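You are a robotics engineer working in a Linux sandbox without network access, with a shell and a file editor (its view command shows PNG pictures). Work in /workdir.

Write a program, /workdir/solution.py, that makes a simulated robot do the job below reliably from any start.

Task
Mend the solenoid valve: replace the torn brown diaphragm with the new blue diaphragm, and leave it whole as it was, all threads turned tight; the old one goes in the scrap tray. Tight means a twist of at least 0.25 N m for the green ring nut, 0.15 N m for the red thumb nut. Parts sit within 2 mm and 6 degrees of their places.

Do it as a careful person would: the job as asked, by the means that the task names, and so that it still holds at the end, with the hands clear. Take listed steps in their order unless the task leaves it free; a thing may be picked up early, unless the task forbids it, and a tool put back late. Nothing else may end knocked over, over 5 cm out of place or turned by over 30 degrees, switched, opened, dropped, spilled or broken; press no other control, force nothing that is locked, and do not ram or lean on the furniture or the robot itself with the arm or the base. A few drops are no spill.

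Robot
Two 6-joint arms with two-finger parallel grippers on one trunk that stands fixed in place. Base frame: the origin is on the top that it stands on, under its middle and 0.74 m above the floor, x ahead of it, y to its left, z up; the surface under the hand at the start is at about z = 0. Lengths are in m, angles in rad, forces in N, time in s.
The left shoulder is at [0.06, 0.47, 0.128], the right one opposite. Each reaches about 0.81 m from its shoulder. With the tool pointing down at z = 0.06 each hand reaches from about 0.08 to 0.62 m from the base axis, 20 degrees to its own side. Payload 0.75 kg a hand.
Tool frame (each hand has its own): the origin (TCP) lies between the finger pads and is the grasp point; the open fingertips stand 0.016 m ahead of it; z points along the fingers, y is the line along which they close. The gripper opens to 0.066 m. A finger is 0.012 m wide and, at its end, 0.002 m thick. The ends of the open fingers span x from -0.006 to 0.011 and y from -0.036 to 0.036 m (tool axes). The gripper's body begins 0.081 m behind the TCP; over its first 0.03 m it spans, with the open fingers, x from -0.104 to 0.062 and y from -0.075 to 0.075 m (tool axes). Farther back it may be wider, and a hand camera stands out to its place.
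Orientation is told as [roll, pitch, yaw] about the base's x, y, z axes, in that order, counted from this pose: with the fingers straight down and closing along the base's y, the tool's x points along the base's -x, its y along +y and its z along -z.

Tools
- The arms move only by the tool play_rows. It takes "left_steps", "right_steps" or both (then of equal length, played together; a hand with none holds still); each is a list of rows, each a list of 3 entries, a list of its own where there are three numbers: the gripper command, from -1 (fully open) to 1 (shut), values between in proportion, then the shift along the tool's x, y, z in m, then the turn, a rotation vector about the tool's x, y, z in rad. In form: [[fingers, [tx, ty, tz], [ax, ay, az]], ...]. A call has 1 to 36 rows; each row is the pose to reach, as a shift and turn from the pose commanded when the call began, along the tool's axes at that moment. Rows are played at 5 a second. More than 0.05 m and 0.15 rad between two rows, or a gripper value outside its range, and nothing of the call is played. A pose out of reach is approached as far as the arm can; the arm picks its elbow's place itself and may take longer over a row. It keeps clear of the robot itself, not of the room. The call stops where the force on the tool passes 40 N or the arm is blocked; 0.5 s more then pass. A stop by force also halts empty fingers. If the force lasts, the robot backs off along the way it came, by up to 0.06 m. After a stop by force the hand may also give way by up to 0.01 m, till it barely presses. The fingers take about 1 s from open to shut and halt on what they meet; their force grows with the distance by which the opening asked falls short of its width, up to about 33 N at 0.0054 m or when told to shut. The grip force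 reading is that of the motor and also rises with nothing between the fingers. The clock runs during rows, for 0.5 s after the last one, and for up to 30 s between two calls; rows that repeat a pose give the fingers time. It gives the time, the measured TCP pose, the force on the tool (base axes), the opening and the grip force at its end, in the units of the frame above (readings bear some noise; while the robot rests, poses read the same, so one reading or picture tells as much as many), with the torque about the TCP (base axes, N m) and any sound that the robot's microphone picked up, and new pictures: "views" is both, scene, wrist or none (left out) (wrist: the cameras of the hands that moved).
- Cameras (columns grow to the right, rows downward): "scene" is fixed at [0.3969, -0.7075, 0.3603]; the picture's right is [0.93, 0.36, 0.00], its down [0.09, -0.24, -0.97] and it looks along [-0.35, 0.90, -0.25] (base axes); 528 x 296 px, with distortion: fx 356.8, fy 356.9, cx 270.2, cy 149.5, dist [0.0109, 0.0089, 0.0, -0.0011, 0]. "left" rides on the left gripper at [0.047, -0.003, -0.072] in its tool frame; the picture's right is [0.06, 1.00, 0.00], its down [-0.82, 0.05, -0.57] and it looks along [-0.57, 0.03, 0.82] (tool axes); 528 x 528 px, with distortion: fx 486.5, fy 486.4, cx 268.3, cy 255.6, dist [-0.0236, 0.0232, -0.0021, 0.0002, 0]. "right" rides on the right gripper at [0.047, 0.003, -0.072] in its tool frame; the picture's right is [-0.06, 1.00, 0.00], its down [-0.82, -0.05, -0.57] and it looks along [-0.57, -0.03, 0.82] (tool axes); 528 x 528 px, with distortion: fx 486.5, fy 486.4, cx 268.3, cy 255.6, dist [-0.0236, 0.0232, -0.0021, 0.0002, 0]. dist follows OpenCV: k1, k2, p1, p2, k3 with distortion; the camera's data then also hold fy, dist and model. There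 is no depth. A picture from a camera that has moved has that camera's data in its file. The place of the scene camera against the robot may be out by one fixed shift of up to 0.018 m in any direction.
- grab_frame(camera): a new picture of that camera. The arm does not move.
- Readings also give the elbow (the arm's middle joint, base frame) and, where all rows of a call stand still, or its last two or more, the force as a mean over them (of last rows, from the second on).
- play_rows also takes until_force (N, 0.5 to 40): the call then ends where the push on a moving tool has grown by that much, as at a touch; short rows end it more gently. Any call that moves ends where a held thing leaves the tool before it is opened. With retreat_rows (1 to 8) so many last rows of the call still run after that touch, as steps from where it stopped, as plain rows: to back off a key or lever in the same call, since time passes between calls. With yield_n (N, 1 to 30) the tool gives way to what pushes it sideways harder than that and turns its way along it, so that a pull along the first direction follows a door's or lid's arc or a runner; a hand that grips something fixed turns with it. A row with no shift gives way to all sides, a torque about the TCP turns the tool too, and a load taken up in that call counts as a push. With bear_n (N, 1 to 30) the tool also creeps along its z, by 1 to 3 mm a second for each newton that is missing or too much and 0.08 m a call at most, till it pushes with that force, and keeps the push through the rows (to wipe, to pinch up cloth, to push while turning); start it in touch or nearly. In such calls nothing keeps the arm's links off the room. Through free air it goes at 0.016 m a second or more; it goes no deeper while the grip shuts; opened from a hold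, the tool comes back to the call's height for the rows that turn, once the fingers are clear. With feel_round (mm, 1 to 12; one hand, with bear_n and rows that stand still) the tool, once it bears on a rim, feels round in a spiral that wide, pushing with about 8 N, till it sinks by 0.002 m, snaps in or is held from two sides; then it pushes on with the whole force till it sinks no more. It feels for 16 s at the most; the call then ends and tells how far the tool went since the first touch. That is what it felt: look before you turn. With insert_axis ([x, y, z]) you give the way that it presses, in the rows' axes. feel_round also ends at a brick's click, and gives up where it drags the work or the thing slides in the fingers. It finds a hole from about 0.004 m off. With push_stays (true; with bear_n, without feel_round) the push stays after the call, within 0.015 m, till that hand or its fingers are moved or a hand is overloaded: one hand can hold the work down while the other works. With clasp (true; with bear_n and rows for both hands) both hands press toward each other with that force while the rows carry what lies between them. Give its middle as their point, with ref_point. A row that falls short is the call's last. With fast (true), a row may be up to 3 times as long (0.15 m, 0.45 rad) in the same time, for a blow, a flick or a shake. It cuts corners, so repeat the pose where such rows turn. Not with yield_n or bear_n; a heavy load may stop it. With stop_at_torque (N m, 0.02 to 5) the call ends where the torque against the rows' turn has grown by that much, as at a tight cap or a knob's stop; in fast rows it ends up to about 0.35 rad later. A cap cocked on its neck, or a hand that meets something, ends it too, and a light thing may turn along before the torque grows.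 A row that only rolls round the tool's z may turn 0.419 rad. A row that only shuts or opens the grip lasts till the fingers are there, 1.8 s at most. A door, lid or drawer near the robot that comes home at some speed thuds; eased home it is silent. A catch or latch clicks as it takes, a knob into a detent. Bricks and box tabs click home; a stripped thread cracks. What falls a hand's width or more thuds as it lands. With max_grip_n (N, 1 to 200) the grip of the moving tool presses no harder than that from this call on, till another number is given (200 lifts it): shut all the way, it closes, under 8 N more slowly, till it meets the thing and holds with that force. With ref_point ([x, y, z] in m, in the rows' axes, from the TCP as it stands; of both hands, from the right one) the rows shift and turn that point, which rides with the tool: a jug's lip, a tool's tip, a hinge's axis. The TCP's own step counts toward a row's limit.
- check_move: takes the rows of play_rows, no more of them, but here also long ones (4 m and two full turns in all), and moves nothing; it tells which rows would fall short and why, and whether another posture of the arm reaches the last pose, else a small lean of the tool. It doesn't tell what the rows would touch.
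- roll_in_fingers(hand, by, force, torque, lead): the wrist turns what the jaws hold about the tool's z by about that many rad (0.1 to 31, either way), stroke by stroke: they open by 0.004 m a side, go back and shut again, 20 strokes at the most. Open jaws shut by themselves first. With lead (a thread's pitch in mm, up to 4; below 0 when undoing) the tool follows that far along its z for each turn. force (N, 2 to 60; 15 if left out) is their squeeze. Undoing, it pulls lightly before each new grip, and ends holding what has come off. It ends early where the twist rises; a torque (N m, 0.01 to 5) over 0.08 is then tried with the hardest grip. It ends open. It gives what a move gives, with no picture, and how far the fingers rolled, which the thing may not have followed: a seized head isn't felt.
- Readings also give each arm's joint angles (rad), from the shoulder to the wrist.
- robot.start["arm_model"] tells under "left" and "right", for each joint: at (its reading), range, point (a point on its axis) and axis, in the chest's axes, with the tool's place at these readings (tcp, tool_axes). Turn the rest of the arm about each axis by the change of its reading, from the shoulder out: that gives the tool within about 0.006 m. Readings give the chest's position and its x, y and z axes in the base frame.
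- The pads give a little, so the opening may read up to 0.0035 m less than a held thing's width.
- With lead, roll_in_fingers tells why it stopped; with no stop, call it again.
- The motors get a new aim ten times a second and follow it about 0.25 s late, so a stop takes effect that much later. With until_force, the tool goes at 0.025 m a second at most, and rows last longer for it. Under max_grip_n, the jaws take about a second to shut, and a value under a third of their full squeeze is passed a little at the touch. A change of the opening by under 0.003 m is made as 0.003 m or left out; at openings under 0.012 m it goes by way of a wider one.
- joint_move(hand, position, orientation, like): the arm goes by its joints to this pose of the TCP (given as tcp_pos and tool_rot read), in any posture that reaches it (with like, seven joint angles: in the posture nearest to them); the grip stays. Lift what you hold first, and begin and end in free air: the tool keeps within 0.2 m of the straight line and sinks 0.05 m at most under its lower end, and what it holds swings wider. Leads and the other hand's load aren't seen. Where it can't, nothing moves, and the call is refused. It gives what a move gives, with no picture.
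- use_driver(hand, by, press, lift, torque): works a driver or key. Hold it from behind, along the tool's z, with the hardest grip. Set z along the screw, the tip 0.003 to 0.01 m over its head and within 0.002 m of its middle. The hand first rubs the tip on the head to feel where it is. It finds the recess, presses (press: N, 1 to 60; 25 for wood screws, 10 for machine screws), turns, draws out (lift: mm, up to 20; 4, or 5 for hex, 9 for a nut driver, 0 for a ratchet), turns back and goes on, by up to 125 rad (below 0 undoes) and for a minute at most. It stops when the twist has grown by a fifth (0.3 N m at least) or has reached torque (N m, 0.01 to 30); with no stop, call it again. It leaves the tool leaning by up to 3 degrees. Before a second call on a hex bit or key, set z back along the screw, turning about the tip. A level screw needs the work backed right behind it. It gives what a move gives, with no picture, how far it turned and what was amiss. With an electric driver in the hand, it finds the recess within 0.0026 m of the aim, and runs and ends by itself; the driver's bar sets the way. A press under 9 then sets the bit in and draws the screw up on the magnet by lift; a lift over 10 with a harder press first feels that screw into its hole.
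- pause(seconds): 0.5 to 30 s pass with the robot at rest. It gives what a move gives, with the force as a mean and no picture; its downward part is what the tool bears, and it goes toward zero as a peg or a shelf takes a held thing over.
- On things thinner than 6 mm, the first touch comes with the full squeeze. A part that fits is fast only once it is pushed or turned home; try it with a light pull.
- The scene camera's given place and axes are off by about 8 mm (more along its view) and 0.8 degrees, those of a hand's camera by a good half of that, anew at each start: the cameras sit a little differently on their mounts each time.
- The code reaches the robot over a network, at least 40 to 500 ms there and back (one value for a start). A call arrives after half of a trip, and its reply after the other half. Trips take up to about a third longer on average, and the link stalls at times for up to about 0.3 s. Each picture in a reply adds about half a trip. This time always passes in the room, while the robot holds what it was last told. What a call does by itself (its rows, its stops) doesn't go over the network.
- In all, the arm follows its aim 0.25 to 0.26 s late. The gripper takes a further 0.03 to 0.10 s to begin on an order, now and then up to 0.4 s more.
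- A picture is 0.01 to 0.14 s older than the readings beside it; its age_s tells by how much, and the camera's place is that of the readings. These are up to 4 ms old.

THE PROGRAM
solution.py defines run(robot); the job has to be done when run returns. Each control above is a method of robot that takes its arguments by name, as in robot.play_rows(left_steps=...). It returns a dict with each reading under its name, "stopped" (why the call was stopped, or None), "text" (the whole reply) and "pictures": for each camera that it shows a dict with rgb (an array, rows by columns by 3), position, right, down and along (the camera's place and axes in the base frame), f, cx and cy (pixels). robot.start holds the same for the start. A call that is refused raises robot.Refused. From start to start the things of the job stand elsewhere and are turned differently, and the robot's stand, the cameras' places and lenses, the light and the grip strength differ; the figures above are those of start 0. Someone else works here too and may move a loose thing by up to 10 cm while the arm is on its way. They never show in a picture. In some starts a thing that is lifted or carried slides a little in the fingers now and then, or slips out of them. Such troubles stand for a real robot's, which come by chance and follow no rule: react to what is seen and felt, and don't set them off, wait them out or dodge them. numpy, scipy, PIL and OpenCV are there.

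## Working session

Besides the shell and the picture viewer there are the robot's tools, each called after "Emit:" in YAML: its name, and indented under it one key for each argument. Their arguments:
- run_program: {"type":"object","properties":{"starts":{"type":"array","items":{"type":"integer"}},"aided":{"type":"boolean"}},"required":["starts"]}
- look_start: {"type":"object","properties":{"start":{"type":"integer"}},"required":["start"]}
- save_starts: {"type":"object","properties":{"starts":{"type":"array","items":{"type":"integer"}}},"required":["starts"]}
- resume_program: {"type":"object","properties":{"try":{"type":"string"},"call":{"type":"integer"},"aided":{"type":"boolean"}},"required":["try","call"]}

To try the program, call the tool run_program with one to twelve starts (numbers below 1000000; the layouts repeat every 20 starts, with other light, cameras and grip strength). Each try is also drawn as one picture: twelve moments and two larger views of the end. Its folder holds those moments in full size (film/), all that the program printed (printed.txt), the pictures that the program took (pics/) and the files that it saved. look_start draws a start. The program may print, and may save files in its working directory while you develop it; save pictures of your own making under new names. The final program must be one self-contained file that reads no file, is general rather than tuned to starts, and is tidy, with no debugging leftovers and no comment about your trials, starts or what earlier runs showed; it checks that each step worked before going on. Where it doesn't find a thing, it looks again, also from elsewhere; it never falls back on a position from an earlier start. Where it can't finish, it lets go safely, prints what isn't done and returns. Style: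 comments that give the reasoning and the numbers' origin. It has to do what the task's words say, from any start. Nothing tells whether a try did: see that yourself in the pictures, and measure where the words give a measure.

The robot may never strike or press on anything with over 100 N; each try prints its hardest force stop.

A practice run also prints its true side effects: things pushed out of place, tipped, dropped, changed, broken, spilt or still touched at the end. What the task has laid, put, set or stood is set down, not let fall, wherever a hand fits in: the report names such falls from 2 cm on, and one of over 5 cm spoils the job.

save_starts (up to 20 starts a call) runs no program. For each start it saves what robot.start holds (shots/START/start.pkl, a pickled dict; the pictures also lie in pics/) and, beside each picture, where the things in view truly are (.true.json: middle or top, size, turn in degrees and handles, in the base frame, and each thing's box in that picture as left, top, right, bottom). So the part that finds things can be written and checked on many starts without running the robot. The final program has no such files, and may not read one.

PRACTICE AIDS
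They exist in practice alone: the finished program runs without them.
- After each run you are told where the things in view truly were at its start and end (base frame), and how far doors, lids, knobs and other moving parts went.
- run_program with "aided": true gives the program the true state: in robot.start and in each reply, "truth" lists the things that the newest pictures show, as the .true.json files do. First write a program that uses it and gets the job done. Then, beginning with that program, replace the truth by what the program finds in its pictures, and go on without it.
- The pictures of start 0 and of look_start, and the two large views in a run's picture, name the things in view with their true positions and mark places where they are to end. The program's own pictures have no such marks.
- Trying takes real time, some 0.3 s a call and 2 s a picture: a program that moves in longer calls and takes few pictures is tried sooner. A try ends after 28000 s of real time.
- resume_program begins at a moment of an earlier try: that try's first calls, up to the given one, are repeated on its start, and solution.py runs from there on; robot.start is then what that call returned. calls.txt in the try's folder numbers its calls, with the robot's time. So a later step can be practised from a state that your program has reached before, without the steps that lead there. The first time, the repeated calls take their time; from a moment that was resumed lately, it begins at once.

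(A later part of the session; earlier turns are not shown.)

```bash
cd /workdir; cat src/a_geom.py src/b_shape.py src/c_fit.py src/d_models.py
```

```text
import cv2
import numpy as np
from scipy.ndimage import gaussian_filter1d, maximum_filter1d
from scipy.spatial import ConvexHull
from scipy.spatial.transform import Rotation

# ----------------------------------------------------------------------------
# Poses. All lengths are in mm (metres appear only in calls to the robot), all
# angles in rad; a pose is a 4 x 4 matrix.
# ----------------------------------------------------------------------------

DEG = np.pi / 180
UP = np.array([0.0, 0.0, 1.0])


def pose(at=(0, 0, 0), turn=(0, 0, 0)):
    """A pose from a position and a rotation vector (or matrix)."""
    out = np.eye(4)
    out[:3, :3] = turn if np.ndim(turn) == 2 else cv2.Rodrigues(np.array(turn, float))[0]
    out[:3, 3] = at
    return out


def raised(height):
    return pose((0, 0, height))


def spun(angle):
    return pose(turn=(0, 0, angle))


def pitched(angle):
    return pose(turn=(0, angle, 0))


def inverse(T):
    return np.linalg.inv(T)


def apply(T, points):
    return np.asarray(points, float) @ T[:3, :3].T + T[:3, 3]


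def rotvec(R):
    return Rotation.from_matrix(R[:3, :3]).as_rotvec()


def to_vector(T):
    return np.r_[T[:3, 3], rotvec(T)]


def from_vector(v):
    return pose(v[:3], v[3:])


def unit(v):
    return v / (np.linalg.norm(v, axis=-1, keepdims=True) + 1e-12)


def wrap(angle):
    return (angle + np.pi) % (2 * np.pi) - np.pi


def heading(T):
    """The direction of a pose's x axis, seen from above."""
    return np.arctan2(T[1, 0], T[0, 0])


def apart(a, b):
    """The distance between two poses, seen from above."""
    return np.linalg.norm(a[:2, 3] - b[:2, 3])


def lean(T):
    """The angle between a pose's z axis and straight up."""
    return np.arccos(np.clip(T[2, 2], -1, 1))


# ----------------------------------------------------------------------------
# Shapes: turned bodies and convex blocks, with a small ray caster. It tells
# which edges a camera can see, and which colours lie on their two sides.
# ----------------------------------------------------------------------------

# Typical RGB values in a hand camera whose colour cast has been taken out.
COLOURS = dict(table=(132, 150, 134), wood=(142, 117, 84), rim=(98, 82, 56), paper=(176, 172, 127),
               white=(185, 182, 172), steel=(125, 125, 124), black=(44, 43, 42), grey=(70, 75, 78),
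               green=(42, 95, 56), red=(150, 48, 44), yellow=(175, 148, 35), blue=(42, 73, 138),
               brown=(95, 72, 52), finger=(36, 37, 35), wire=(135, 134, 134), matte=(105, 104, 104))
STUFF = {name: i for i, name in enumerate(COLOURS)}
PALETTE = np.array(list(COLOURS.values()), float)


class Shape:
    """A rigid thing. Its edges are kept as points with tangents, `gap` mm apart."""

    def __init__(self, gap=1.2):
        self.gap = gap
        self.lathes, self.blocks = [], []
        self.points, self.tangents = np.zeros((0, 3)), np.zeros((0, 3))

    def steps(self, length):
        n = int(length / self.gap + 1.37)
        return (np.arange(n) + 0.5) / n

    def edge(self, points, tangents):
        self.points = np.vstack([self.points, points])
        self.tangents = np.vstack([self.tangents, np.broadcast_to(tangents, points.shape)])

    def line(self, a, b):
        a, b = np.array(a, float), np.array(b, float)
        self.edge(a + self.steps(np.linalg.norm(b - a))[:, None] * (b - a), unit(b - a))
        return self

    def lathe(self, stuff, profile, frame=np.eye(4), arc=np.pi, edges=True):
        """Adds a profile of (radius, height) turned about z, by `arc` to either side of x."""
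        profile = np.array(profile, float)
        self.lathes.append((STUFF[stuff], np.c_[profile[:-1], profile[1:]], frame, arc, edges))
        for r, z in profile[profile[:, 0] > 0] if edges else ():
            a = (2 * self.steps(2 * arc * r) - 1) * arc
            ring = np.c_[r * np.cos(a), r * np.sin(a), np.full(len(a), z)]
            self.edge(apply(frame, ring), np.c_[-np.sin(a), np.cos(a), 0 * a] @ frame[:3, :3].T)
        for a in (-arc, arc) if arc < np.pi else ():
            self.line(*apply(frame, [(r * np.cos(a), r * np.sin(a), z) for r, z in profile[[0, -1]]]))
        return self

    def block(self, stuff, face, other_face, edges=True):
        """Adds the convex body between two polygons whose corners match."""
        planes = np.unique(ConvexHull(np.vstack([face, other_face])).equations.round(6), axis=0)
        self.blocks.append((STUFF[stuff], planes))
        for i in range(len(face)) if edges else ():
            self.line(face[i - 1], face[i]).line(other_face[i - 1], other_face[i]).line(face[i], other_face[i])
        return self

    def box(self, stuff, xs, ys, zs, edges=True):
        corners = [(xs[0], ys[0]), (xs[1], ys[0]), (xs[1], ys[1]), (xs[0], ys[1])]
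        return self.block(stuff, *[[(x, y, z) for x, y in corners] for z in zs], edges)

    def outline(self, eye):
        """All edge points, with the lines where the sight from `eye` grazes a turned face."""
        points, tangents = [self.points], [self.tangents]
        for _, cones, frame, arc, edges in self.lathes:
            x, y, z = apply(inverse(frame), eye)
            for r0, z0, r1, z1 in cones[abs(cones[:, 3] - cones[:, 1]) > 0.9] if edges else ():
                cosine = (r0 + (r1 - r0) * (z - z0) / (z1 - z0)) / (np.hypot(x, y) + 1e-9)
                for sign in (-1, 1) if abs(cosine) < 1 else ():
                    a = wrap(np.arctan2(y, x) + sign * np.arccos(cosine))
                    if abs(a) <= arc:
                        p, q = apply(frame, [(r * np.cos(a), r * np.sin(a), h) for r, h in ((r0, z0), (r1, z1))])
                        points.append(p + self.steps(np.linalg.norm(q - p))[:, None] * (q - p))
                        tangents.append(np.broadcast_to(unit(q - p), points[-1].shape))
        return np.vstack(points), np.vstack(tangents)

    def hits(self, eye, rays):
        """For each piece: its stuff, and for each ray the multiple of it that first meets the piece."""
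        for stuff, planes in self.blocks:
            slope = rays @ planes[:, :3].T + 1e-12
            t = -(planes[:, :3] @ eye + planes[:, 3]) / slope
            enter, leave = np.where(slope < 0, t, -np.inf).max(1), np.where(slope > 0, t, np.inf).min(1)
            yield stuff, np.where((enter < leave) & (enter > 0), enter, np.inf)
        for stuff, cones, frame, arc, _ in self.lathes:
            o, d = apply(inverse(frame), eye), rays @ inverse(frame)[:3, :3].T
            flat, cross = d[:, 0] ** 2 + d[:, 1] ** 2, d[:, :2] @ o[:2]
            near = o[:2] @ o[:2] - cross ** 2 / (flat + 1e-12) < cones[:, [0, 2]].max() ** 2
            d, flat, cross = d[near], flat[near, None], cross[near, None]
            r0, z0, r1, z1 = cones.T
            level = abs(z1 - z0) < 0.05
            taper = (r1 - r0) / np.where(level, 1, z1 - z0)
            radius, growth = r0 + taper * (o[2] - z0), taper * d[:, 2:]
            a, b, c = flat - growth ** 2, cross - radius * growth, o[:2] @ o[:2] - radius ** 2
            with np.errstate(all="ignore"):
                root = np.sqrt(b * b - a * c)
                t = np.where(level, (z0 - o[2]) / d[:, 2:], np.stack([(-b - root) / a, (-b + root) / a]))
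                x, y, z = (o[i] + t * d[:, i:i + 1] for i in range(3))
                r = np.hypot(x, y)
                along = np.where(level, (r - r0) / (r1 - r0), (z - z0) / (z1 - z0))
                good = (t > 0) & (along >= 0) & (along <= 1) & (x >= r * np.cos(arc))
            first = np.full(len(rays), np.inf)
            first[near] = np.where(good, t, np.inf).min((0, 2))
            yield stuff, first


def cast(scene, rays):
    """Depth and stuff along camera rays; `scene` lists (shape, pose in the camera's frame)."""
    depth, seen = np.full(len(rays), np.inf), np.full(len(rays), STUFF["table"])
    for shape, T in scene:
        for stuff, t in shape.hits(inverse(T)[:3, 3], rays @ T[:3, :3]):
            seen[t < depth] = stuff
            depth = np.minimum(depth, t)
    return depth, seen


def joined(pieces):
    """One shape from several (shape, pose)."""
    whole = Shape()
    for shape, T in pieces:
        whole.lathes += [(stuff, cones, T @ frame, arc, edges) for stuff, cones, frame, arc, edges in shape.lathes]
        whole.blocks += [(stuff, planes @ inverse(T)) for stuff, planes in shape.blocks]
        whole.edge(apply(T, shape.points), shape.tangents @ T[:3, :3].T)
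    return whole


# ----------------------------------------------------------------------------
# Fitting shapes to the edges in a picture
# ----------------------------------------------------------------------------

def tone(rgb):
    """Log brightness and two log colour ratios. Colour counts more: shadows don't change it."""
    r, g, b = np.moveaxis(np.log(rgb + 10.0), -1, 0)
    return np.stack([(r + g + b) / 3, 1.6 * (r - g), 1.6 * ((r + g) / 2 - b)], -1)


class Picture:
    """A camera picture with the lens distortion taken out, and its colours scaled by `gains`."""

    def __init__(self, data, gains=1.0):
        self.focal = np.array([data["f"], data.get("fy", data["f"])])
        self.centre = np.array([data["cx"], data["cy"]])
        lens = np.array([[self.focal[0], 0, self.centre[0]], [0, self.focal[1], self.centre[1]], [0, 0, 1]])
        rgb = np.ascontiguousarray(np.asarray(data["rgb"]) * gains, np.float32)
        self.size = np.array(rgb.shape[1::-1])
        maps = cv2.initUndistortRectifyMap(lens, np.array(data.get("dist", np.zeros(5)), float), None, lens,
                                           rgb.shape[1::-1], cv2.CV_32FC1)
        rgb = cv2.remap(rgb, *maps, cv2.INTER_LINEAR, borderMode=cv2.BORDER_REPLICATE)
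        self.rgb = cv2.GaussianBlur(rgb, (0, 0), 0.7)
        self.told_pose = pose(1000 * np.array(data["position"]), np.c_[data["right"], data["down"], data["along"]])

    def project(self, points):
        return points[..., :2] / np.maximum(points[..., 2:], 1.0) * self.focal + self.centre

    def rays(self, pixels):
        flat = (np.asarray(pixels) - self.centre) / self.focal
        return np.concatenate([flat, np.ones_like(flat[..., :1])], -1)

    def inside(self, pixels, margin=3):
        return ((pixels > margin) & (pixels < self.size - 1 - margin)).all(-1)

    def sample(self, pixels):
        """The colours at an array (rows, columns, 2) of pixel positions."""
        return cv2.remap(self.rgb, pixels.astype(np.float32), None, cv2.INTER_LINEAR,
                         borderMode=cv2.BORDER_REPLICATE)


class Edges:
    """A shape's visible edge points, and across each of them the colour steps that may be its image."""

    def __init__(self, picture, shape, T, others, reach):
        points, tangents = shape.outline(inverse(T)[:3, 3])
        seen = apply(T, points)
        pixels = picture.project(seen)
        # One point to a cell of 3 pixels: closer ones would only repeat the same pixels.
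        keep = np.flatnonzero(picture.inside(pixels) & (seen[:, 2] > 15))
        scene = [(shape, T)] + others
        keep = keep[cast(scene, picture.rays(pixels[keep]))[0] > seen[keep, 2] - 0.4]
        keep = keep[np.unique((pixels[keep] // 3) @ [1, 1000], return_index=True)[1]]
        along = unit(picture.project(seen[keep] + 0.1 * tangents[keep] @ T[:3, :3].T) - pixels[keep])
        across = along[:, ::-1] * [1, -1]
        # An edge is of use where two stuffs meet, each at least 2.5 pixels wide.
        probes = pixels[keep] + np.array([-2.5, -0.6, 0.6, 2.5])[:, None, None] * across
        stuff = cast(scene, picture.rays(probes.reshape(-1, 2)))[1].reshape(4, -1)
        table, wire, matte, white, wood = ((stuff[1:3] == STUFF[name]).any(0)[:, None]
                                           for name in ("table", "wire", "matte", "white", "wood"))
        # Where the brightness may step either way, mostly the colour counts: beside the spring's shiny ribs,
        # between the ground and what is grey or shaded white, and where the board's shadow may lie.
        scale = np.select([wire, (matte | white) & table, (matte | white | table) & wood],
                          [(0.08, 1.6, 1.6), (0.4, 1.6, 1.6), (0.25, 1, 1)], 1)
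        step = scale * (tone(PALETTE[stuff[2]]) - tone(PALETTE[stuff[1]]))
        use = (stuff[0] == stuff[1]) & (stuff[2] == stuff[3]) & (np.linalg.norm(step, axis=1) > 0.25)
        self.index, self.across, self.stuff = keep[use], across[use], stuff[1:3, use]
        self.pixels, self.points, self.count = pixels[self.index], points[self.index], int(use.sum())
        # How far each point's image moves across its edge, for a small motion in the shape's own frame.
        x = seen[self.index]
        pull = self.across * picture.focal / x[:, 2:]
        pull = np.c_[pull, -(pull * x[:, :2]).sum(1) / x[:, 2]] @ T[:3, :3]
        self.jacobian = np.c_[pull, np.cross(self.points, pull)]
        self.offset = self.weight = np.zeros((0, 2 * reach + 1))
        if self.count:
            self.scan(picture, along[use], step[use], scale[use, None], reach)

    def scan(self, picture, along, step, scale, reach):
        span = np.arange(-reach - 3, reach + 4)
        line = self.pixels[:, None] + span[:, None] * self.across[:, None]
        rgb = sum(picture.sample(line + side * along[:, None]) for side in (-1.2, 0, 1.2)) / 3
        tones = scale * tone(rgb)
        profile = np.where(scale[..., 2:] > 1, tones, rgb)
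        slope = np.linalg.norm(profile[:, 3:-1] - profile[:, 1:-3], axis=2)
        before, here, after = slope[:, :-2], slope[:, 1:-1], slope[:, 2:]
        peak = (here > before) & (here >= after) & picture.inside(line[:, 3:-3])
        self.offset = span[3:-3] + np.where(peak, (after - before) / (2 * (2 * here - before - after) + 1e-6), 0)
        found = (tones[:, 5:-1] + tones[:, 6:] - tones[:, :-6] - tones[:, 1:-5]) / 2
        agree = (found * unit(step)[:, None]).sum(2)
        strength = np.clip(agree / (0.4 * np.linalg.norm(step, axis=1)[:, None]), 0, 1)
        self.weight = peak * strength ** 2 * (agree / (np.linalg.norm(found, axis=2) + 1e-6)) ** 2


class Fit:
    """A fitted pose; `score` is the share of its `count` edge points that lie on a matching step."""

    def __init__(self, T, information, score, count):
        self.pose, self.information, self.score, self.count = T, information, score, count

    def good(self, score=0.5, count=25):
        return self.score >= score and self.count >= count


def fit_shape(shape, guess, spread, views, reaches, start=None):
    """Moves a shape from `guess` until its edges lie on those in the pictures.

    `spread` tells how far off the guess may be, in the shape's own frame: six standard deviations, or a
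    covariance. Each view is (picture, camera pose, [(other shape, pose), ...]). There is one round for
    each of `reaches`, the pixels searched to either side of an edge. The first begins at `start`, if given.
    """
    spread = np.asarray(spread, float)
    root = np.diag(spread + 1e-7) if spread.ndim == 1 else np.linalg.cholesky(spread + 1e-12 * np.eye(6))
    random = np.random.default_rng(0)
    state = np.zeros(6) if start is None else np.linalg.solve(root, to_vector(inverse(guess) @ start))
    for reach in reaches:
        T = guess @ from_vector(root @ state)
        found = [Edges(picture, shape, inverse(camera) @ T, [(s, inverse(camera) @ P) for s, P in others], reach)
                 for picture, camera, others in views]
        jacobian, offset, weight = (np.vstack([getattr(e, name) for e in found])
                                    for name in ("jacobian", "offset", "weight"))
        if len(weight) < 8:
            return Fit(T, np.zeros((6, 6)), 0.0, len(weight))
        J, move = jacobian @ root, np.zeros(6)
        # A wide search holds many false steps, so the pose that suits the most points is first sought by trial.
        rows = np.arange(len(J))[::len(J) // 200 + 1, None]
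        for width, blur in ((1.0, reach / 5), (0.4, reach / 8), (0.15, reach / 12)) if reach > 6 else ():
            merit = gaussian_filter1d(maximum_filter1d(weight, int(blur) * 2 + 1), blur, mode="constant")
            merit = np.pad(merit, ((0, 0), (1, 1)))
            trials = move[:, None] + width * random.normal(size=(6, 1500)) * (np.arange(1500) > 0)
            places = np.clip(np.rint(J[rows[:, 0]] @ trials).astype(int) + reach + 1, 0, 2 * reach + 2)
            total = merit[rows, places].mean(0) - 0.002 * ((state[:, None] + trials) ** 2).sum(0)
            move = trials[:, total.argmax()]
        for blur in np.geomspace(max(2.0, reach / 6), 0.8, 8):
            miss = offset - (J @ move)[:, None]
            share = weight * np.exp(-0.5 * (miss / blur) ** 2)
            share /= share.sum(1, keepdims=True) + 0.15
            # Neighbouring points err alike (blur, shading), so each counts as if it were good to 1.5 pixels.
            trust = share.sum(1) / 1.5 ** 2
            move = move + np.linalg.solve(J.T @ (J * trust[:, None]) + np.eye(6),
                                          J.T @ (share * miss).sum(1) / 1.5 ** 2 - state - move)
        state = np.linalg.solve(root, to_vector(inverse(guess) @ T @ from_vector(root @ move)))
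    matched = ((weight > 0.25) & (abs(offset - (J @ move)[:, None]) < 1.6)).any(1)
    return Fit(guess @ from_vector(root @ state), jacobian.T @ (jacobian * trust[:, None]),
               float(matched.mean()), len(matched))


# ----------------------------------------------------------------------------
# The things of the job. Their sizes are measured by triangulation in hand
# camera pictures. The valve's frame stands on the table under the valve's
# axis, with x along the pipe to the side of the coil's plug.
# ----------------------------------------------------------------------------

def make_bench():
    """The board with the pipe and the valve's body: all that never moves."""
    shape = Shape(2.0)
    # The board's foot blends into its own shadow, so only its upper edges are used.
    shape.box("rim", (-139.6, 139.6), (-49.6, 49.6), (0, 11.9), edges=False)
    shape.box("wood", (-139.6, 139.6), (-49.6, 49.6), (11.9, 12))
    shape.box("paper", (-50, 50), (-47.9, -31.9), (12.1, 12.2))
    for side in (-1, 1):
        pipe = pose((0, 0, 32.1), (0, side * np.pi / 2, 0))
        union = [[(side * x, 16.9 * np.cos(a), 32.1 + 16.9 * np.sin(a)) for a in np.arange(6) * np.pi / 3]
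                 for x in (44, 55.9)]
        clamp = (side * 82.1, side * 97.8)
        shape.lathe("black", [(12.9, 20), (12.9, 44)], pipe)
        shape.block("black", *union)
        shape.lathe("white", [(10.7, 55.9), (10.7, 112), (13.45, 112), (13.45, 133.7), (0, 133.7)], pipe)
        shape.box("steel", clamp, (-31.7, 31.7), (12, 13.6))
        shape.box("steel", clamp, (-12.5, 12.5), (12, 32), edges=False)
        shape.lathe("steel", [(0, 82.1), (12, 82.1), (12, 97.8), (0, 97.8)], pipe, edges=False)
    shape.lathe("black", [(20, 12), (24.3, 17)], edges=False)
    return shape.lathe("black", [(24.3, 17), (24.3, 52.8), (26.2, 52.8), (26.2, 64), (23, 64), (23, 58), (0, 58)])


def make_fingers(width):
    """Both fingers in the tool's frame: wedges that meet only at their tips."""
    shape = Shape(0.7)
    for side in (-1, 1):
        tip, root, knuckle = ([(x, side * (width / 2 + y), z) for x, y, z in corners] for corners in (
            [(-1.85, -0.15, 14.65), (8, 0, 15), (8, 1.55, 15), (-1.85, 1.55, 14.65)],
            [(-29.55, 7.6, -61), (18.15, 5.2, -37), (18.15, 24.8, -37), (-29.55, 30, -61)],
            [(-30, 8, -75), (26, 7, -48), (26, 30, -48), (-30, 30, -75)]))
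        shape.block("finger", tip, root, edges=False).block("finger", root, knuckle, edges=False)
        shape.line(tip[0], root[0]).line(tip[2], root[2]).line(tip[0], tip[1]).line(tip[1], tip[2])
    return shape


class Thing:
    """Something to look for. Its frame stands on its axis, at its foot.

    It is told by the `colour` that lies about the height `heart`. `place` is its pose in the valve's frame,
    or None while it is in a hand or not found.
    """

    def __init__(self, name, shape, colour, heart):
        self.name, self.shape, self.colour, self.heart = name, shape, STUFF[colour], heart
        self.radius, self.height = np.hypot(*shape.points.T[:2]).max(), shape.points[:, 2].max()
        self.place, self.fallen = None, []


class Part(Thing):
    """A part of the valve. Its foot sits at the height `seat`, and first meets what guides it there at `entry`.

    It is gripped with the TCP `hold` above its foot, and the opening then reads `width`. After a fall it
    may lie at one of the (tilt, roll) in `fallen`; from the tilt `rights` it drops back on its foot.
    """

    def __init__(self, *looks, seat, entry, width, hold, fallen=(), rights=0):
        super().__init__(*looks)
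        self.seat, self.entry, self.width, self.hold, self.rights = seat, entry, width, hold, rights * DEG
        self.fallen = [pitched(tilt * DEG) @ spun(roll * DEG) for tilt, roll in fallen]


def make_ring():
    shape = Shape().lathe("green", [(26, 0), (29.6, 0), (29.6, 16), (28.1, 17.5), (20.1, 17.5), (20.1, 14)])
    return Part("green ring nut", shape, "green", 12, seat=56, entry=65, width=59.5, hold=19)


def make_head():
    """Bonnet, coil and thumb nut, which stay screwed together."""
    shape = Shape().lathe("grey", [(22, 0), (22, 3), (26, 3), (26, 9), (20, 9), (20, 31.5), (16.7, 36), (0, 36)])
    shape.lathe("black", [(16.43, 36), (16.43, 62.5), (5, 62.5)]).box("black", (12, 28.6), (-8.7, 8.7), (40.7, 58.5))
    shape.lathe("yellow", [(16.6, 40.7), (16.6, 56.9)], spun(np.pi), arc=1.75)
    shape.lathe("red", [(12.27, 62.5), (12.27, 71.5), (11.7, 74.7), (0, 75.5)])
    return Part("valve head", shape, "red", 70, seat=61, entry=69, width=30.5, hold=59,
                fallen=[(20, 0), (107, 60), (107, 140), (107, 220), (107, 300)], rights=8)


def make_spring():
    shape = Shape(0.6).lathe("wire", [(8.8, 19.1), (8.6, 0.4), (7, 1.5), (7.1, 19.1)])
    shape.lathe("matte", [(7.1, 19.15), (8.8, 19.15)], edges=False)
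    return Part("spring", shape, "wire", 9.5, seat=74.2, entry=84, width=16.3, hold=20, rights=3)


def make_plate():
    shape = Shape(0.6).lathe("white", [(6.65, 0), (17, 0), (17, 2.2), (10.7, 2.2), (10.7, 12.4), (6.65, 12.4)])
    shape.lathe("matte", [(6.65, 12.4), (6.65, 0)], edges=False)
    return Part("white backing plate", shape, "white", 1.5, seat=61, entry=84, width=19.2, hold=22,
                fallen=[(30, 0), (70, 0), (122, 0), (180, 0)], rights=58)


def make_diaphragm(name, colour):
    shape = Shape(0.7).lathe(colour, [(0, 0), (22.1, 0), (22.1, 2.7), (6, 2.7), (6, 23.3), (4.5, 25.6), (0, 25.6)])
    return Part(name, shape, colour, 1.5, seat=58, entry=64, width=9, hold=23,
                fallen=[(25, 0), (65, 0), (128, 0)], rights=42)


def make_tray():
    shape = Shape(2.0).box("red", (-60, 60), (-55, 55), (0, 4))
    for side in (-1, 1):
        shape.box("red", (side * 57, side * 60), (-55, 55), (4, 35)).box("red", (-60, 60), (side * 52, side * 55), (4, 35))
    return Thing("scrap tray", shape, "red", 18)
```

```bash
cd /workdir; cat src/e_arm.py src/f_hand.py; cat mk mkd sm; cat dev/drop.py dev/rp.py; ls dev
```

```text
# ----------------------------------------------------------------------------
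# The arms
# ----------------------------------------------------------------------------

# Link sizes, from robot.start["arm_model"].
UPPER_ARM = np.array([59.55, 0.0, 300.0])
FOREARM = 300.0
HAND = 199.7
DOWN = np.diag([-1.0, 1.0, -1.0, 1.0])  # the tool's axes at roll = pitch = yaw = 0
FULL_OPENING = 66.0


class Arm:
    """One arm as its motors know it: readings, commands and the friction between the two."""

    def __init__(self, robot, side):
        self.robot, self.side = robot, side
        model = robot.start["arm_model"][side]
        self.sense = np.sign(model["axis"][0][2])
        self.shoulder = 1000 * (np.array(model["point"][1]) + [0, 0, robot.start["chest position"][2]])
        self.limits = np.delete(model["range"], 2, axis=0) + [0.02, -0.02]
        # The wrist is kept bent and on one side, as it would flip over in going through straight.
        self.limits[3], self.limits[4, 0] = (-2.2, 2.2), 0.1
        self.grip = -1.0
        self.read(robot.start)
        self.aim, self.slack, self.command = self.joints, np.zeros(6), self.reading

    def frames(self, q):
        """The frames of shoulder, elbow, wrist (before and after its pitch) and tool."""
        shoulder = pose(self.shoulder) @ spun(self.sense * q[0]) @ pitched(q[1])
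        elbow = shoulder @ pose(UPPER_ARM, (0, q[2], 0))
        wrist = elbow @ pose((0, 0, FOREARM), (0, 0, self.sense * q[3]))
        return shoulder, elbow, wrist, wrist @ pitched(q[4]) @ pose((0, 0, HAND), (0, 0, self.sense * q[5]))

    def forward(self, q):
        return self.frames(q)[-1]

    def backward(self, T):
        """The elbow-up joint angles for a tool pose."""
        wrist = T[:3, 3] - HAND * T[:3, 2] - self.shoulder
        upper, crook = np.linalg.norm(UPPER_ARM), np.arctan2(UPPER_ARM[0], UPPER_ARM[2])
        bend = np.arccos(np.clip((wrist @ wrist - upper ** 2 - FOREARM ** 2) / (2 * upper * FOREARM), -1, 1))
        waist = np.arctan2(wrist[1], wrist[0])
        slope = (np.arctan2(np.hypot(*wrist[:2]), wrist[2])
                 - np.arctan2(FOREARM * np.sin(bend), upper + FOREARM * np.cos(bend)))
        rest = inverse(spun(waist) @ pitched(slope + bend)) @ T
        roll, pitch = np.arctan2(rest[1, 2], rest[0, 2]), np.arccos(np.clip(rest[2, 2], -1, 1))
        twist = np.arctan2(rest[2, 1], -rest[2, 0])
        return np.array([self.sense * waist, slope - crook, bend + crook, self.sense * roll, pitch,
                         self.sense * twist])

    def levers(self, q):
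        """The lever (in m) on which the hand's weight acts at each joint."""
        shoulder, elbow, wrist, tool = self.frames(q)
        weight = apply(tool, (0, 0, -HAND / 2))
        joints = ((shoulder, 1, 1), (elbow, 1, 1), (wrist, 2, self.sense), (wrist, 1, 1))
        return np.r_[0, [sign * F[:3, axis] @ np.cross(UP, weight - F[:3, 3]) for F, axis, sign in joints], 0] / 1000

    def command_for(self, q):
        """The command that brings the readings to `q`.

        A joint sags under the hand's weight, and sticks until its command leads it by some mrad (both from
        stepping each joint to and fro). `slack` tells on which side of that band each joint stands.
        """
        lever = self.levers(q)[1]
        sag, band = np.array([[0, 2 + 44 * lever, 6, -1, -0.5, 0], [2.2, 44 * lever - 2, 8, 2.2, 4, 3]]) / 1000
        return self.forward(q - sag + band * self.slack)

    def read(self, reply):
        self.reply = reply
        turn = Rotation.from_euler("xyz", reply[self.side + "_tool_rot"]).as_matrix()
        self.reading = pose(1000 * np.array(reply[self.side + "_tcp_pos"]), turn) @ DOWN
        self.joints = self.backward(self.reading)
        self.width = 1000 * reply[self.side + "_width"]
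        return reply

    def call(self, control, **arguments):
        """Returns why the call was stopped, cut short or refused, if it was."""
        try:
            reply = self.read(getattr(self.robot, control)(**arguments))
        except self.robot.Refused as refusal:
            return f"refused: {refusal}"
        return reply["stopped"] or ("a pose was out of reach" if "out of reach" in reply["text"] else None)

    def jump(self, q):
        """Goes by the joints. This is the only call that names an absolute pose."""
        self.aim, self.slack = q, np.clip((q - self.joints) / 0.03, -1, 1)
        self.command = T = self.command_for(q)
        if self.call("joint_move", hand=self.side, position=(T[:3, 3] / 1000).tolist(),
                     orientation=Rotation.from_matrix((T @ DOWN)[:3, :3]).as_euler("xyz").tolist(),
                     like=np.insert(q, 2, 0.0).tolist()):
            self.aim, self.command = self.joints, self.reading

    def play(self, commands, **options):
        """Plays commanded poses; returns why they were stopped, if they were."""
        for first in range(0, len(commands), 36):
            steps = [to_vector(inverse(self.command) @ T) for T in commands[first:first + 36]]
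            rows = [[self.grip, (step[:3] / 1000).tolist(), step[3:].tolist()] for step in steps]
            stopped = self.call("play_rows", **{self.side + "_steps": rows}, **options)
            self.command = commands[first + len(rows) - 1]
            if stopped:
                # Rows count from the commanded pose, and a stop leaves that some mm off the reading.
                self.jump(self.joints)
                return stopped
        return None

    def follow(self, path, **options):
        """Takes the readings along a path of joint angles; an extra first row takes up the slack."""
        path = np.clip(path, *self.limits.T)
        turns = np.diff(np.vstack([self.aim, path]), axis=0)
        commands = []
        for q, turn in zip([self.aim, *path], [turns[0], 0, *turns[1:]]):
            self.slack = np.clip(self.slack + turn / 0.0012, -1, 1)
            commands.append(self.command_for(q))
        self.aim = path[-1]
        return self.play(commands, **options)

    def roll(self, angle, pace=0.4, **options):
        """Turns the last joint alone, by `pace` rad a row. A positive angle does a thread up."""
        rows = int(np.ceil(abs(angle) / pace))
        self.aim = self.aim + self.sense * angle * np.eye(6)[5]
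        return self.play([self.command @ spun(angle * (i + 1) / rows) for i in range(rows)], **options)


# ----------------------------------------------------------------------------
# Where the hands truly are
# ----------------------------------------------------------------------------

class Trouble(Exception):
    """A step did not work."""


class Shot(Picture):
    """A hand camera's picture. It keeps the joint angles, so that it gains from later calibration."""

    def __init__(self, hand):
        super().__init__(hand.arm.robot.grab_frame(camera=hand.side)["pictures"][hand.side], hand.gains)
        self.hand, self.joints, self.fingers = hand, hand.arm.joints, make_fingers(hand.arm.width)

    def tool(self):
        return self.hand.pose_at(self.joints, self.hand.errors)

    def view(self, others=()):
        return self, self.hand.camera_at(self.joints, self.hand.errors), [(self.fingers, self.tool()), *others]


class Hand:
    """An arm with its camera, as it truly stands. `errors` is its share of the calibration's state."""

    # Joint offsets (up to 3 degrees); joint sag per m of lever; what these two leave unexplained at the
    # tool (about 1 mm and 0.2 degrees, changing slowly with the posture); and the camera's shift and turn.
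    SPREAD = np.r_[[0.03] * 6, 0.02, 0.06, 0.03, 0.06, [0.8] * 3, [0.004] * 3, [0.3] * 3, [0.006] * 3]
    USUAL = np.r_[[0] * 6, 0, 0.03, 0, -0.08, [0] * 12]

    def __init__(self, robot, side, errors):
        self.side, self.errors, self.arm = side, errors, Arm(robot, side)
        self.facing = -np.sign(self.arm.shoulder[1]) * np.pi / 2
        self.gains, self.last_look = 1.0, self.arm.reading
        self.held, self.in_hand = None, None
        # The fingers are in every picture, and show how the camera really sits on its mount.
        picture = Picture(robot.start["pictures"][side])
        mount = inverse(self.arm.reading) @ picture.told_pose
        fit = fit_shape(make_fingers(self.arm.width), np.eye(4), [4, 3, 5, 0.004, 0.004, 0.004],
                        [(picture, mount, [])], (70, 30, 12, 4))
        self.mount = inverse(fit.pose) @ mount

    def bend(self, q, errors):
        return errors[:6] + np.r_[0, errors[6:10], 0] * self.arm.levers(q)

    def pose_at(self, q, errors):
        T = self.arm.forward(q + self.bend(q, errors))
        return pose(T[:3, 3]) @ from_vector(errors[10:16]) @ pose(turn=T[:3, :3])

    def camera_at(self, q, errors):
        return self.pose_at(q, errors) @ from_vector(errors[16:]) @ self.mount

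    def pose(self):
        return self.pose_at(self.arm.joints, self.errors)

    def aim(self):
        return self.pose_at(self.arm.aim, self.errors)

    def joints_for(self, T):
        q = self.arm.backward(pose(T[:3, 3] - self.errors[10:13], -self.errors[13:16]) @ pose(turn=T[:3, :3]))
        return q - self.bend(q - self.bend(q, self.errors), self.errors)

    def reserve(self, T):
        """By how many mm the arm could stretch beyond a pose; a joint near its limit counts 200 mm a rad."""
        q = self.joints_for(T)
        stretch = np.linalg.norm(apply(T, (0, 0, -HAND)) - self.arm.shoulder)
        play = np.minimum(q - self.arm.limits[:, 0], self.arm.limits[:, 1] - q).min()
        return min(np.linalg.norm(UPPER_ARM) + FOREARM - stretch, 200 * play)

    def viewing(self, point, distance, yaw, elevation):
        """The tool pose from which the camera looks at a point. Fingers down, it looks 55 degrees down."""
        T = spun(yaw) @ pitched(elevation - 55 * DEG) @ DOWN
        return pose(point - apply(T @ self.mount, (0, 0, distance))) @ T

    def overlook(self, out, swing, elevation):
        """A pose above everything on the table, with the camera `out` from the shoulder, swung inward."""
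        yaw = np.sign(self.facing) * swing * DEG
        point = np.r_[self.arm.shoulder[:2] + out * np.array([np.cos(yaw), np.sin(yaw)]), 390]
        return self.viewing(point, 0, yaw, elevation * DEG)

    def check(self, stopped):
        """Raises Trouble if a move was stopped or the held part is gone."""
        if self.held and self.arm.width < 1.5:
            part, self.held = self.held, None
            raise Trouble(f"the {part.name} slipped out of the fingers")
        if stopped:
            raise Trouble(stopped)

    def move(self, *goals, speed=150.0):
        """Goes straight from goal to goal at `speed` mm/s, easing in and out."""
        stops = [self.aim(), *goals]
        legs = [(b[:3, 3] - a[:3, 3], rotvec(inverse(a) @ b)) for a, b in zip(stops, stops[1:])]
        # Rows last 0.2 s; a turn of 0.12 rad counts as much as a row's way.
        ends = np.cumsum([0] + [max(np.linalg.norm(shift) / (0.2 * speed), np.linalg.norm(turn) / 0.12, 1e-3)
                                for shift, turn in legs])
        rows = int(np.ceil(ends[-1])) + (2 if speed > 30 else 0)
        pace = np.clip(np.minimum(np.arange(rows) + 1.5, rows - np.arange(rows) - 0.4) / 2.5, min(30 / speed, 1), 1)
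        path = []
        for at in np.cumsum(pace) / pace.sum() * ends[-1]:
            i = min(np.searchsorted(ends, at) - 1, len(legs) - 1)
            part = (at - ends[i]) / (ends[i + 1] - ends[i])
            path.append(self.joints_for(pose(part * legs[i][0]) @ stops[i] @ pose(turn=part * legs[i][1])))
        self.check(self.arm.follow(path, fast=True))

    def shift(self, by, speed=20.0):
        self.move(pose(by) @ self.aim(), speed=speed)

    def miss(self, goal):
        return self.pose()[:3, 3] - goal[:3, 3]

    def settle(self, goal, within=0.8):
        """Comes down on `goal` in stages, each of which takes out part of the miss before it.

        Joints that keep turning one way have no slack, so this mostly ends within a mm; if not, it starts anew.
        """
        for attempt in range(3):
            if self.aim()[2, 3] < goal[2, 3] + 29 or apart(self.aim(), goal) > 2:
                self.move(raised(30) @ goal, speed=60.0)
            bias = np.zeros(3)
            for height, speed, gain in ((16, 50.0, 0.8), (8, 25.0, 0.6), (4, 25.0, 0.6), (0, 25.0, 0)):
                self.move(pose(bias + height * UP) @ goal, speed=speed)
                miss = self.miss(raised(height) @ goal)
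                if miss[2] > 6 + height / 3:
                    raise Trouble("something is in the way")
                bias -= gain * miss
            if max(np.hypot(*miss[:2]), abs(miss[2]) / 2) < within * (1 + attempt / 2):
                return
        if abs(miss).max() > 3:
            raise Trouble("the hand did not get to its place")

    def centre(self, goal):
        """Nudges the hand toward `goal`, where there is no room to settle from above."""
        for _ in range(5):
            miss = self.miss(goal)
            if np.hypot(*miss[:2]) < 0.8 and abs(miss[2]) < 1.5:
                break
            if abs(miss).max() > 9:
                raise Trouble("something is in the way")
            self.shift(-0.7 * np.clip(miss, -4, 4))

    def open_to(self, width):
        self.arm.grip = float(np.clip(1 - 2 * width / FULL_OPENING, -1, 1))
        self.arm.play([self.arm.command] * 2)


#!/bin/bash
# mk            -> traced whole run;  mk run state step [last] -> resume
cd /workdir
if [ -z "$1" ]; then cat src/*.py dev/trace.py dev/main.py > solution.py
else cat src/*.py dev/trace.py > solution.py; cat >> solution.py <<F
def run(robot):
    def body(r):
        J=load(r,'$(ls -d /workdir/runs/$1* | head -1)',$2)
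        for _,step,*a in J.steps()[$3:$4]: step(*a)
    traced(robot,body)
F
fi
python3 -m py_compile solution.py
if [ -n "$1" ]; then d=$(ls -d runs/$1* | head -1); echo "try=$d call=$(( $(tail -1 $d/calls.txt | grep -o '[0-9]*' | head -1) - $(grep ^END $d/trace.txt | cut -d' ' -f2) + $2 ))"; fi
#!/bin/bash
# mkd run state first last 'DROPS'
cd /workdir; ./mk $1 $2 $3 $4; cat dev/drop.py >> solution.py; echo "add_drops($5)" >> solution.py
#!/bin/bash
# one summary per run
for d in /workdir/runs/$1*; do echo "## $(basename $d)"; grep "PRINT\|STOPPED\|TEXT\|END\|found\|False\|Error\|Trouble" $d/trace.txt | grep -v "torque grew\|raise \|PRINT tight\|valve head False #[0-9]* 0.[234]" | sed 's/; the commanded pose.*//' | cut -c1-${W:-150} | head -${N:-12}; done
# dev: self-made slips. DROPS: {part word: [(nth pick, fraction of the travel, extra height)]}
def add_drops(DROPS):
    cnt={}; pend=[None]; op=Handling.pick; ot=Handling.travel
    def pick(J,part):
        op(J,part); k=[w for w in DROPS if w in part.name]; cnt[part.name]=cnt.get(part.name,0)+1
        pend[0]=[d for d in DROPS[k[0]] if d[0]==cnt[part.name]] if k else None
    def travel(J,goal):
        if pend[0] and J.hand.held:
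            _,fr,tilt=pend[0][0]; pend[0]=None; h=J.hand; a=h.aim(); p=a[:3,3]+fr*(goal-a)[:3,3]; p[2]=J.level()
            ot(J,pose(p,a[:3,:3])@pitched(tilt*DEG)); w=h.arm.width; tr('PRINT drop',h.held.name)
            if tilt: h.arm.grip=1-2*(w+12)/66; h.arm.play([h.arm.command@pitched(np.sign(tilt)*x) for x in (0.0,0.15,0.3)],fast=True); h.arm.jump(h.arm.joints)
            else: h.open_to(w+12)
            h.open_to(0); h.check(None)
        ot(J,goal)
    Handling.pick=pick; Handling.travel=travel
"replays the survey of logged runs"
from viz import *
import viz,time
np.set_printoptions(precision=1,suppress=True,linewidth=200)
class Fake:
    Refused=KeyError
    def __init__(s,L): s.L=L; s.start=L[0][2]; s.n=0
    def __getattr__(s,name):
        def f(**k):
            s.n+=1
            if s.L[s.n][0]!=name: raise EOFError
            return s.L[s.n][2]
        return f
def replay(run):
    L=readlog(run+'/log.pkl'); J=Job(Fake(L)); W=J.world; out=[]
    cal=W.calibrate; fs=viz.fit_shape; last=[]
    def lf(*a,**k): f=fs(*a,**k); last[:]=[f,a[1]]; return f
    viz.fit_shape=lf
    def c(shot,*a):
        r=cal(shot,*a); d=to_vector(inverse(last[1])@last[0].pose); out.append('%s%.2f%s|%.0f,%.1f'%(shot.hand.side[0],last[0].score,'' if r else 'REJ',np.linalg.norm(d[:3]),np.linalg.norm(d[3:])/DEG)); return r
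    W.calibrate=c
    try: J.survey()
    except (EOFError,IndexError): out.append('MORE')
    viz.fit_shape=fs
    T={}
    for _,_,o in L[:26]:
        for t in o.get('truth',[]):
            if t.get('centre') is not None: T[t['name']]=1e3*np.array(t['centre'][:2])
    e=[]
    for th in (W.ring,W.tray,W.new):
        k=[v for n,v in T.items() if th.name in n]
        e.append(W.pose_of(th)[:2,3]-k[0] if k and th.place is not None else None)
    z=(W.state[3:]-np.r_[Hand.USUAL,Hand.USUAL])/np.r_[Hand.SPREAD,Hand.SPREAD]
    print(os.path.basename(run),*e,'z2 %.0f'%(z@z),*out,flush=True)
    return J
if __name__=='__main__':
    for a in sys.argv[1:]:
        for run in sorted(glob.glob('/workdir/runs/'+a+'*')): replay(run)
an1.py
an2.py
an3.py
base.py
cal1.py
cal2.py
cal3.py
cal4.py
cal5.py
cal6.py
cal7.py
drop.py
ds.py
e1.py
e10.py
e11.py
e12.py
e13.py
e14.py
e15.py
e16.py
e17.py
e18.py
e19.py
e2.py
e20.py
e3.py
e4.py
e5.py
e6.py
e7.py
e8.py
e9.py
ed.py
fv.py
hd.py
log.py
main.py
mont.py
plot.py
rp.py
slides.py
sp.py
sp2.py
sp3.py
sq.py
sq2.py
sv1.py
sv2.py
sv3.py
t.py
trace.py
tt.py
viz.py
zoom.py
```

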